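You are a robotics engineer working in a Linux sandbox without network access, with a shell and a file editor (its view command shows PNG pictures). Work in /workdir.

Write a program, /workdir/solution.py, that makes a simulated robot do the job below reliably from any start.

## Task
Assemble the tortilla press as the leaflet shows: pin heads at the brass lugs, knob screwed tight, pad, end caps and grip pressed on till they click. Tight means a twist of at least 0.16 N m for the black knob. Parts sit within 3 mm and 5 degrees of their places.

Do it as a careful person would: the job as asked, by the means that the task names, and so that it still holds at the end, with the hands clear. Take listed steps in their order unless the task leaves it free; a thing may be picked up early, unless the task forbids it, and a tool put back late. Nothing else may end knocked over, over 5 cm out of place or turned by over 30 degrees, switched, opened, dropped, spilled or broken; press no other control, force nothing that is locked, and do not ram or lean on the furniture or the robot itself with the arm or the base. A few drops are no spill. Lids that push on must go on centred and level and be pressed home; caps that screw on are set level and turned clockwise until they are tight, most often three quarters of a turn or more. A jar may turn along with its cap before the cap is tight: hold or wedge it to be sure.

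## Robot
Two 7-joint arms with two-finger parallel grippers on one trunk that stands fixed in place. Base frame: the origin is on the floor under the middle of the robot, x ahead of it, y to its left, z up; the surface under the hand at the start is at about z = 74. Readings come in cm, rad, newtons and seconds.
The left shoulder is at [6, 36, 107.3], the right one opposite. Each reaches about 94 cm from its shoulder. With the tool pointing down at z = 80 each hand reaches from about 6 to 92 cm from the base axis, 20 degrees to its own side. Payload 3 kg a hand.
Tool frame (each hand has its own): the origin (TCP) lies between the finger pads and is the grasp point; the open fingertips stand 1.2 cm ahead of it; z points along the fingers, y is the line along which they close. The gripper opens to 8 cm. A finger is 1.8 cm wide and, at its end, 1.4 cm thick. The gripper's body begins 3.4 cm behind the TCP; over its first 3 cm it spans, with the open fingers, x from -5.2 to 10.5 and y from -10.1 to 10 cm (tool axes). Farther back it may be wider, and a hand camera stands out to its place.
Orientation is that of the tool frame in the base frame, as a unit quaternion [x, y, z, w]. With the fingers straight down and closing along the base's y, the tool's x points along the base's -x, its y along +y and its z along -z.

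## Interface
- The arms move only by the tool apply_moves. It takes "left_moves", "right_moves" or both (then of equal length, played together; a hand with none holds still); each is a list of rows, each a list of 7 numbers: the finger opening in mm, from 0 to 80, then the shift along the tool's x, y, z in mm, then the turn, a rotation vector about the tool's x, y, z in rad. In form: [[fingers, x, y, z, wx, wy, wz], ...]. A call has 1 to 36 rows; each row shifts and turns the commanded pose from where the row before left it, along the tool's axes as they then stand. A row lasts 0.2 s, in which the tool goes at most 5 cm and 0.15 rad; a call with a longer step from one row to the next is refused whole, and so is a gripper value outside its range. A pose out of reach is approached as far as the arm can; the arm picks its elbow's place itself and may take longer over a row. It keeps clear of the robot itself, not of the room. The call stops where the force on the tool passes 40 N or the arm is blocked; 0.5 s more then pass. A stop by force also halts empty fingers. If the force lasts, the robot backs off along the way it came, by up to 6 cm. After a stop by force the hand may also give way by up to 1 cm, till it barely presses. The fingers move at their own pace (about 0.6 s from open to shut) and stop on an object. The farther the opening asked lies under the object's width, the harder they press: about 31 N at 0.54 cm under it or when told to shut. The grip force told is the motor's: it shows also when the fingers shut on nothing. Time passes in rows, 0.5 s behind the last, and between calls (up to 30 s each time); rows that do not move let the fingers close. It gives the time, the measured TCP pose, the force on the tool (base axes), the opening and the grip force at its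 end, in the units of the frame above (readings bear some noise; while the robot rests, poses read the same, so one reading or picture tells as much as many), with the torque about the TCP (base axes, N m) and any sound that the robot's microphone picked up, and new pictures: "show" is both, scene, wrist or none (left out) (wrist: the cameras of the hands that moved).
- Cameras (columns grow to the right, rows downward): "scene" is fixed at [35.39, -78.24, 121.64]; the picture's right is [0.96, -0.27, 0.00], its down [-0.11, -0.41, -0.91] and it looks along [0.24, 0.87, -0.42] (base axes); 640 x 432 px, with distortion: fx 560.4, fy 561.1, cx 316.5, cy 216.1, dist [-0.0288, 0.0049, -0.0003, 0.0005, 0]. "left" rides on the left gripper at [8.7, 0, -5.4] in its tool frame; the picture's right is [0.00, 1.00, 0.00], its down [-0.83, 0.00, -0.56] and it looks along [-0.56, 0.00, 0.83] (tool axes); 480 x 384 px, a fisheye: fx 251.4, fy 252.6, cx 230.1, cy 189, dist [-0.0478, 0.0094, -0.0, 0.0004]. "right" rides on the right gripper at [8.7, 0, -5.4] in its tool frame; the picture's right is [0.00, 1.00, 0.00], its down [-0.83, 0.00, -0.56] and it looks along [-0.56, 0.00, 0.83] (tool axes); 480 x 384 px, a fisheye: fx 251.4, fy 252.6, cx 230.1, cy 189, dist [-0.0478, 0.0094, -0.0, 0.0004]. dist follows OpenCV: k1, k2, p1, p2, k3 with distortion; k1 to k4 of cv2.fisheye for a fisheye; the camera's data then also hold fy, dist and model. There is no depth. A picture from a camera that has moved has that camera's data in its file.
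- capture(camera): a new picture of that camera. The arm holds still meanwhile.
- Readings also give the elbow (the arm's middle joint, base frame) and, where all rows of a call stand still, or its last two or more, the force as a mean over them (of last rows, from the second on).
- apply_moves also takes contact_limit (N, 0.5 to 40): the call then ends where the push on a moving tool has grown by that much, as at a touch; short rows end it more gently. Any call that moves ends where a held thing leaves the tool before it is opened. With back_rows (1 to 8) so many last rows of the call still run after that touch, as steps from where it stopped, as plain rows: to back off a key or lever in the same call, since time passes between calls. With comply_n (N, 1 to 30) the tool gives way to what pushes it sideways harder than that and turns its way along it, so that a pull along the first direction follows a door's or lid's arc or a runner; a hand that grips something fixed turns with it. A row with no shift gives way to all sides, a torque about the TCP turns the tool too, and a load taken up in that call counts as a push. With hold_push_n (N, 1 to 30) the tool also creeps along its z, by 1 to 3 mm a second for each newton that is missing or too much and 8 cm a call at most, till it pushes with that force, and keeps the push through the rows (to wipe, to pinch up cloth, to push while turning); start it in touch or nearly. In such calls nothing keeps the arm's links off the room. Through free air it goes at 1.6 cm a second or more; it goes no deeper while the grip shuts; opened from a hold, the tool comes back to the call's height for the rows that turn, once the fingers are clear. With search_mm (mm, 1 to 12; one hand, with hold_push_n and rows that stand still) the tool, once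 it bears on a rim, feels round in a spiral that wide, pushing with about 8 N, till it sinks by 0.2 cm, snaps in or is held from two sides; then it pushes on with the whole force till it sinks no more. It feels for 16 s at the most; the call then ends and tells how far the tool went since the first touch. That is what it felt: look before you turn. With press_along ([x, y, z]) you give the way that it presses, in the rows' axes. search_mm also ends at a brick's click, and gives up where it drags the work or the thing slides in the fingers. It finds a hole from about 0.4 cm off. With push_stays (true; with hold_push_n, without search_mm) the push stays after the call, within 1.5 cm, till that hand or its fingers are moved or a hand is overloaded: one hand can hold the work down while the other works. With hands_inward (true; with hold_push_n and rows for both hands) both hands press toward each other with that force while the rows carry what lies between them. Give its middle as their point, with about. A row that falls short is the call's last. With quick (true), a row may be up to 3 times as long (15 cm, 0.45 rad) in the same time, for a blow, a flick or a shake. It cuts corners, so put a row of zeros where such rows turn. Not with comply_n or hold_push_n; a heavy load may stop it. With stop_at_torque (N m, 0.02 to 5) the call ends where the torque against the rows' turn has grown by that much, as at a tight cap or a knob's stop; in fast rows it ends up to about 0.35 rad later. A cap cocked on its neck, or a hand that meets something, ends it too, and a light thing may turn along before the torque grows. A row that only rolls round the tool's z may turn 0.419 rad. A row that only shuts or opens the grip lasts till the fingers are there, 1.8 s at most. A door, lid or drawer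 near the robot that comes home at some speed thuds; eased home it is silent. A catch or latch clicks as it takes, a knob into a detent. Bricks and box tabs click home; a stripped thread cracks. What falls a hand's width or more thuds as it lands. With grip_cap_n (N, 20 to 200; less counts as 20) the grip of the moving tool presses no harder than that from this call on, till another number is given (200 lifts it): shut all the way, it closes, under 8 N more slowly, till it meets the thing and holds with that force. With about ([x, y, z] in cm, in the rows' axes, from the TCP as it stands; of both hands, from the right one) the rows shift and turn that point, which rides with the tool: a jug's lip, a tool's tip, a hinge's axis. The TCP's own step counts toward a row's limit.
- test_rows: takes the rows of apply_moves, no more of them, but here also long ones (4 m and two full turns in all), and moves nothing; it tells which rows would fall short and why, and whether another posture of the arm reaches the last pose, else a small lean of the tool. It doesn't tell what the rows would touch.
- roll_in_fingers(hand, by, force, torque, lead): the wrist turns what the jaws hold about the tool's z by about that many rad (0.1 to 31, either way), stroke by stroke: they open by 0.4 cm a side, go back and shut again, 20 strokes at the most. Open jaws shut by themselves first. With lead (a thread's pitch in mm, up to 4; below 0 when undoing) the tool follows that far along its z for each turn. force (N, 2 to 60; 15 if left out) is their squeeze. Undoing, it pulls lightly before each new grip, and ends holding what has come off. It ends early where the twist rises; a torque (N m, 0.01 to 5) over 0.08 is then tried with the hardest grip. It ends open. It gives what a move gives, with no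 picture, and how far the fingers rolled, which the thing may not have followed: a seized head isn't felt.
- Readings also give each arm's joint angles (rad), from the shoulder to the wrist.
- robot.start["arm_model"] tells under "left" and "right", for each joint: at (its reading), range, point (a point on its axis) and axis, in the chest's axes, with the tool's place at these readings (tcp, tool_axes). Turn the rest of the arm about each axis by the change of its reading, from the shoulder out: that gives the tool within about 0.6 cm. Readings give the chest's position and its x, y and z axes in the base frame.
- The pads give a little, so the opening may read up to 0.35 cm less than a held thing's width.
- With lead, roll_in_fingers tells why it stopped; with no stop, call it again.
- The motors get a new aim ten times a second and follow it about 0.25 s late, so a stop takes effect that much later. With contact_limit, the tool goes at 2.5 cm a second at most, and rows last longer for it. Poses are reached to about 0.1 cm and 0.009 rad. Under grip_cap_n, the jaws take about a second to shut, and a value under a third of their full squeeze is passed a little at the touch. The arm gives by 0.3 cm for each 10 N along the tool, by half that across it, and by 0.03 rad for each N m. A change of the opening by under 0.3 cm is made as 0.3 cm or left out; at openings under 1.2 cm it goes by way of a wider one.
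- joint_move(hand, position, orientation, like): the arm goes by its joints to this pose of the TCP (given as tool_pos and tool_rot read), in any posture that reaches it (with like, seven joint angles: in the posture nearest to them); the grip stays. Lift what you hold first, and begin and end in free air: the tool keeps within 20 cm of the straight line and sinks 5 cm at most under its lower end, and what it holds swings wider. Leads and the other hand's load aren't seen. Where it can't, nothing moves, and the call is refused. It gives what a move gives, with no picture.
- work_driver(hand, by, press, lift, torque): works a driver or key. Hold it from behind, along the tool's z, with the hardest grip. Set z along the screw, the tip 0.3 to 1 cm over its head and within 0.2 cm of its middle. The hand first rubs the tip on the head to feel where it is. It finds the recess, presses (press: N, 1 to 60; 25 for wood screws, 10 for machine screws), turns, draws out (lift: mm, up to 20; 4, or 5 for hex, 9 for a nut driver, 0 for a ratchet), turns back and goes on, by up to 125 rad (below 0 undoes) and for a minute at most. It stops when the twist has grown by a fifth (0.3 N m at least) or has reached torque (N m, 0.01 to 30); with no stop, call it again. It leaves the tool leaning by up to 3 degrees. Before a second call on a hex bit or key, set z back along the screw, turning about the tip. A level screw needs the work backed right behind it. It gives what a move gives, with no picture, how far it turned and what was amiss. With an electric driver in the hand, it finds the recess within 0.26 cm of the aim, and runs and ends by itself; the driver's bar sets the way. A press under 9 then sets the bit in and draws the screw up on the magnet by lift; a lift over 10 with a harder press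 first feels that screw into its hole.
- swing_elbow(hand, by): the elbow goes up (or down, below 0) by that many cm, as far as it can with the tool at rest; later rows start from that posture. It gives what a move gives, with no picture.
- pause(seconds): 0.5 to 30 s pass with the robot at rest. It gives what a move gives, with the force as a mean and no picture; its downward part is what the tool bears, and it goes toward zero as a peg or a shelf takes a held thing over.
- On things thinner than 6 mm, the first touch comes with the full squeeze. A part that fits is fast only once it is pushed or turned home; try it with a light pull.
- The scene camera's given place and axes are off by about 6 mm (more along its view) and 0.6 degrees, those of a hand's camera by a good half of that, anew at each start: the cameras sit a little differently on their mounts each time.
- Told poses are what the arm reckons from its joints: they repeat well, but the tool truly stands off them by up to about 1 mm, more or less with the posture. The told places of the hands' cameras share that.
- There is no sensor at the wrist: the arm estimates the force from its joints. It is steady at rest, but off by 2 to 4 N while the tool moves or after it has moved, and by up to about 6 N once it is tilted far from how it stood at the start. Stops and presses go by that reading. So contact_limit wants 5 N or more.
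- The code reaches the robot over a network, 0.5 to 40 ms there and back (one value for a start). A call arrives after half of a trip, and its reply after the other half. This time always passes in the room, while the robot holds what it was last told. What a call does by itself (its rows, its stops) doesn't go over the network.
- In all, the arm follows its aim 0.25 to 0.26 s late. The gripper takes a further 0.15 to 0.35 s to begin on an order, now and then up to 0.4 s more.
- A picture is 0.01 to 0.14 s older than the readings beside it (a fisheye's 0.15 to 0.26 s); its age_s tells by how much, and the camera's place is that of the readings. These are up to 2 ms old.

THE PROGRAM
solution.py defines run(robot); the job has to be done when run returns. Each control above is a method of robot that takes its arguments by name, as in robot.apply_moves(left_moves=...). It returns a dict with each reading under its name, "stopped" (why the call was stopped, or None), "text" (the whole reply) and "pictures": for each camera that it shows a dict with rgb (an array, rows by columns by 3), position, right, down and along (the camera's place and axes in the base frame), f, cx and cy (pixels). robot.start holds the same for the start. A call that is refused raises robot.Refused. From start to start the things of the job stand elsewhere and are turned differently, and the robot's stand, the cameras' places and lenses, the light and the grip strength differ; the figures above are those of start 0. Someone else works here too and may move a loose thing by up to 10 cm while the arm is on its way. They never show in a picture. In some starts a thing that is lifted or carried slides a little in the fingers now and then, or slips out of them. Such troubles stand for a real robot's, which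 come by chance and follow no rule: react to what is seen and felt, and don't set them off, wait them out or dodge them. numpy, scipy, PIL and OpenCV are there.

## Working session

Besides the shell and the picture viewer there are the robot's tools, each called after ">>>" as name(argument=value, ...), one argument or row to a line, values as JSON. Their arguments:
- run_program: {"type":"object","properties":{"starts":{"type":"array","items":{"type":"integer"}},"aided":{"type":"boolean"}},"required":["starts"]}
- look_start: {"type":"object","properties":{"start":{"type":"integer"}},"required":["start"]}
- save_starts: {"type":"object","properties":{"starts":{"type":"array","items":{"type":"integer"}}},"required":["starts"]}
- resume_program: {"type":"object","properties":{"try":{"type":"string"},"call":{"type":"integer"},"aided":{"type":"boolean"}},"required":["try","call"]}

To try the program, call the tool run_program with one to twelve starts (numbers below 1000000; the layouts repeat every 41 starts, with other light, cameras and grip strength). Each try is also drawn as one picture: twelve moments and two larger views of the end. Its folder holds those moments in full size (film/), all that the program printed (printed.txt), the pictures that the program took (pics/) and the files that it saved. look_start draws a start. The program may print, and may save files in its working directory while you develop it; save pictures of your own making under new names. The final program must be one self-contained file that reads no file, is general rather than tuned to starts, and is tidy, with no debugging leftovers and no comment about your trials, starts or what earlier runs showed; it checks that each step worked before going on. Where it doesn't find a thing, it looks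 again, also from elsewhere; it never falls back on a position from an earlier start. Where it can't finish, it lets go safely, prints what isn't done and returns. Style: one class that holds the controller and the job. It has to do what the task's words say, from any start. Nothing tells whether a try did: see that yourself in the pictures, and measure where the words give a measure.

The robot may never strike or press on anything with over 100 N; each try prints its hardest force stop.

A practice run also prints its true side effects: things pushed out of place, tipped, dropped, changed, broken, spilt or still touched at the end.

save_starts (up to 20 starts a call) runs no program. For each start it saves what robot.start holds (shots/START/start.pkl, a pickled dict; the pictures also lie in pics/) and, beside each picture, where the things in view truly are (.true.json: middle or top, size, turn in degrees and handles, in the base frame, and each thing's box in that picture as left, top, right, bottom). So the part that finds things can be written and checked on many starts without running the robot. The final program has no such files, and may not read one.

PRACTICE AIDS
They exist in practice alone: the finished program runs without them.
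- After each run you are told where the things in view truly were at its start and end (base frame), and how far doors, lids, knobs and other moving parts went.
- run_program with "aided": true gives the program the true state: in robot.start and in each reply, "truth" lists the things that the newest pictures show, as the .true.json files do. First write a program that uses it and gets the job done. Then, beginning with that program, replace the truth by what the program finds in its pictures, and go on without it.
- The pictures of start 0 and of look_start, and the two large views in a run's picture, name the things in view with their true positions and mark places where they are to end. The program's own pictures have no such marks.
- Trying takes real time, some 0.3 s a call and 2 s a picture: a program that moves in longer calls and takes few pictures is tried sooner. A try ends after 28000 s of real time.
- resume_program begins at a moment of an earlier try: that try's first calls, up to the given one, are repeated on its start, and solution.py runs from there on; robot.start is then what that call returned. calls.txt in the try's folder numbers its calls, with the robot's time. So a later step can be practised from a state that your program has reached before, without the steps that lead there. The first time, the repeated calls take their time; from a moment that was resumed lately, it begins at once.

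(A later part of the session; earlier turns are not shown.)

View /workdir/runs/050_start7010/film.png

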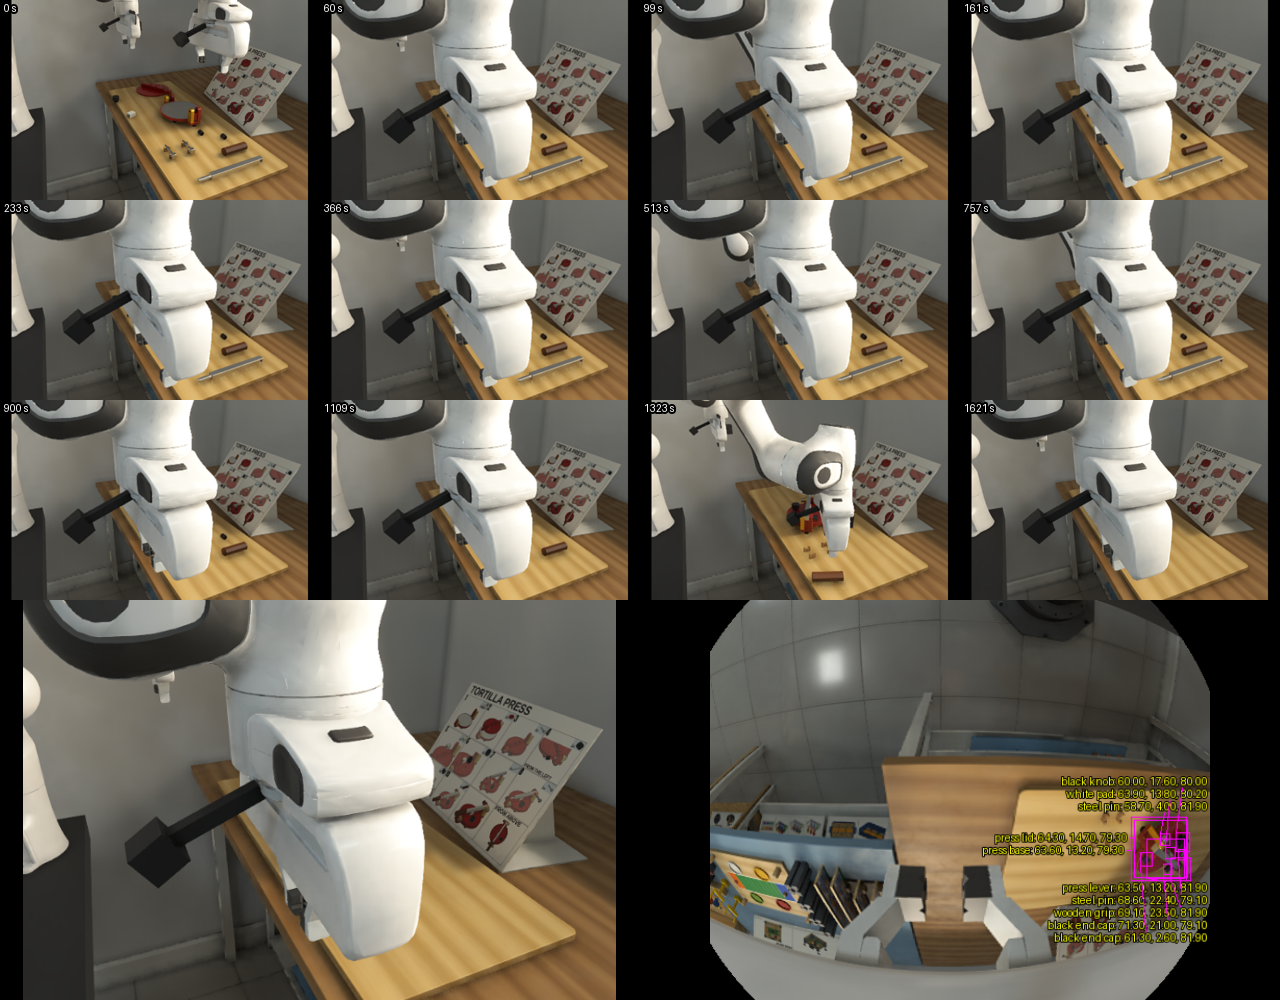

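View /workdir/m0.png

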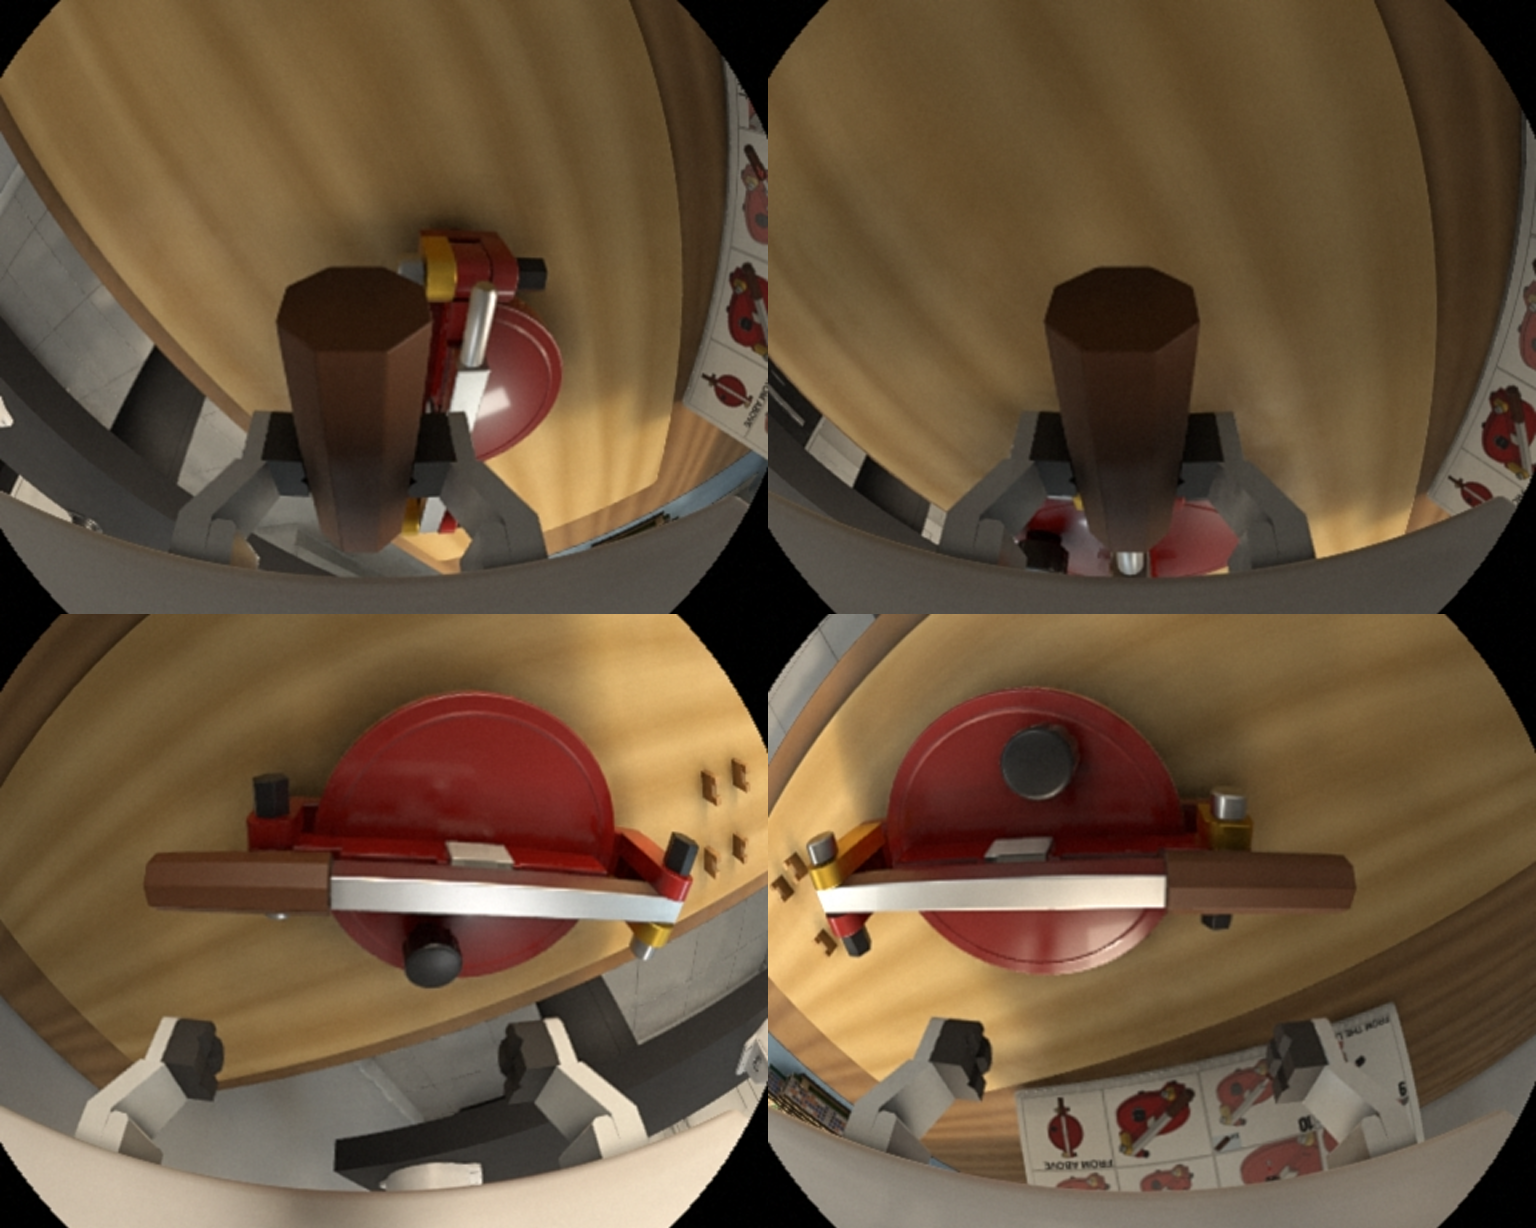

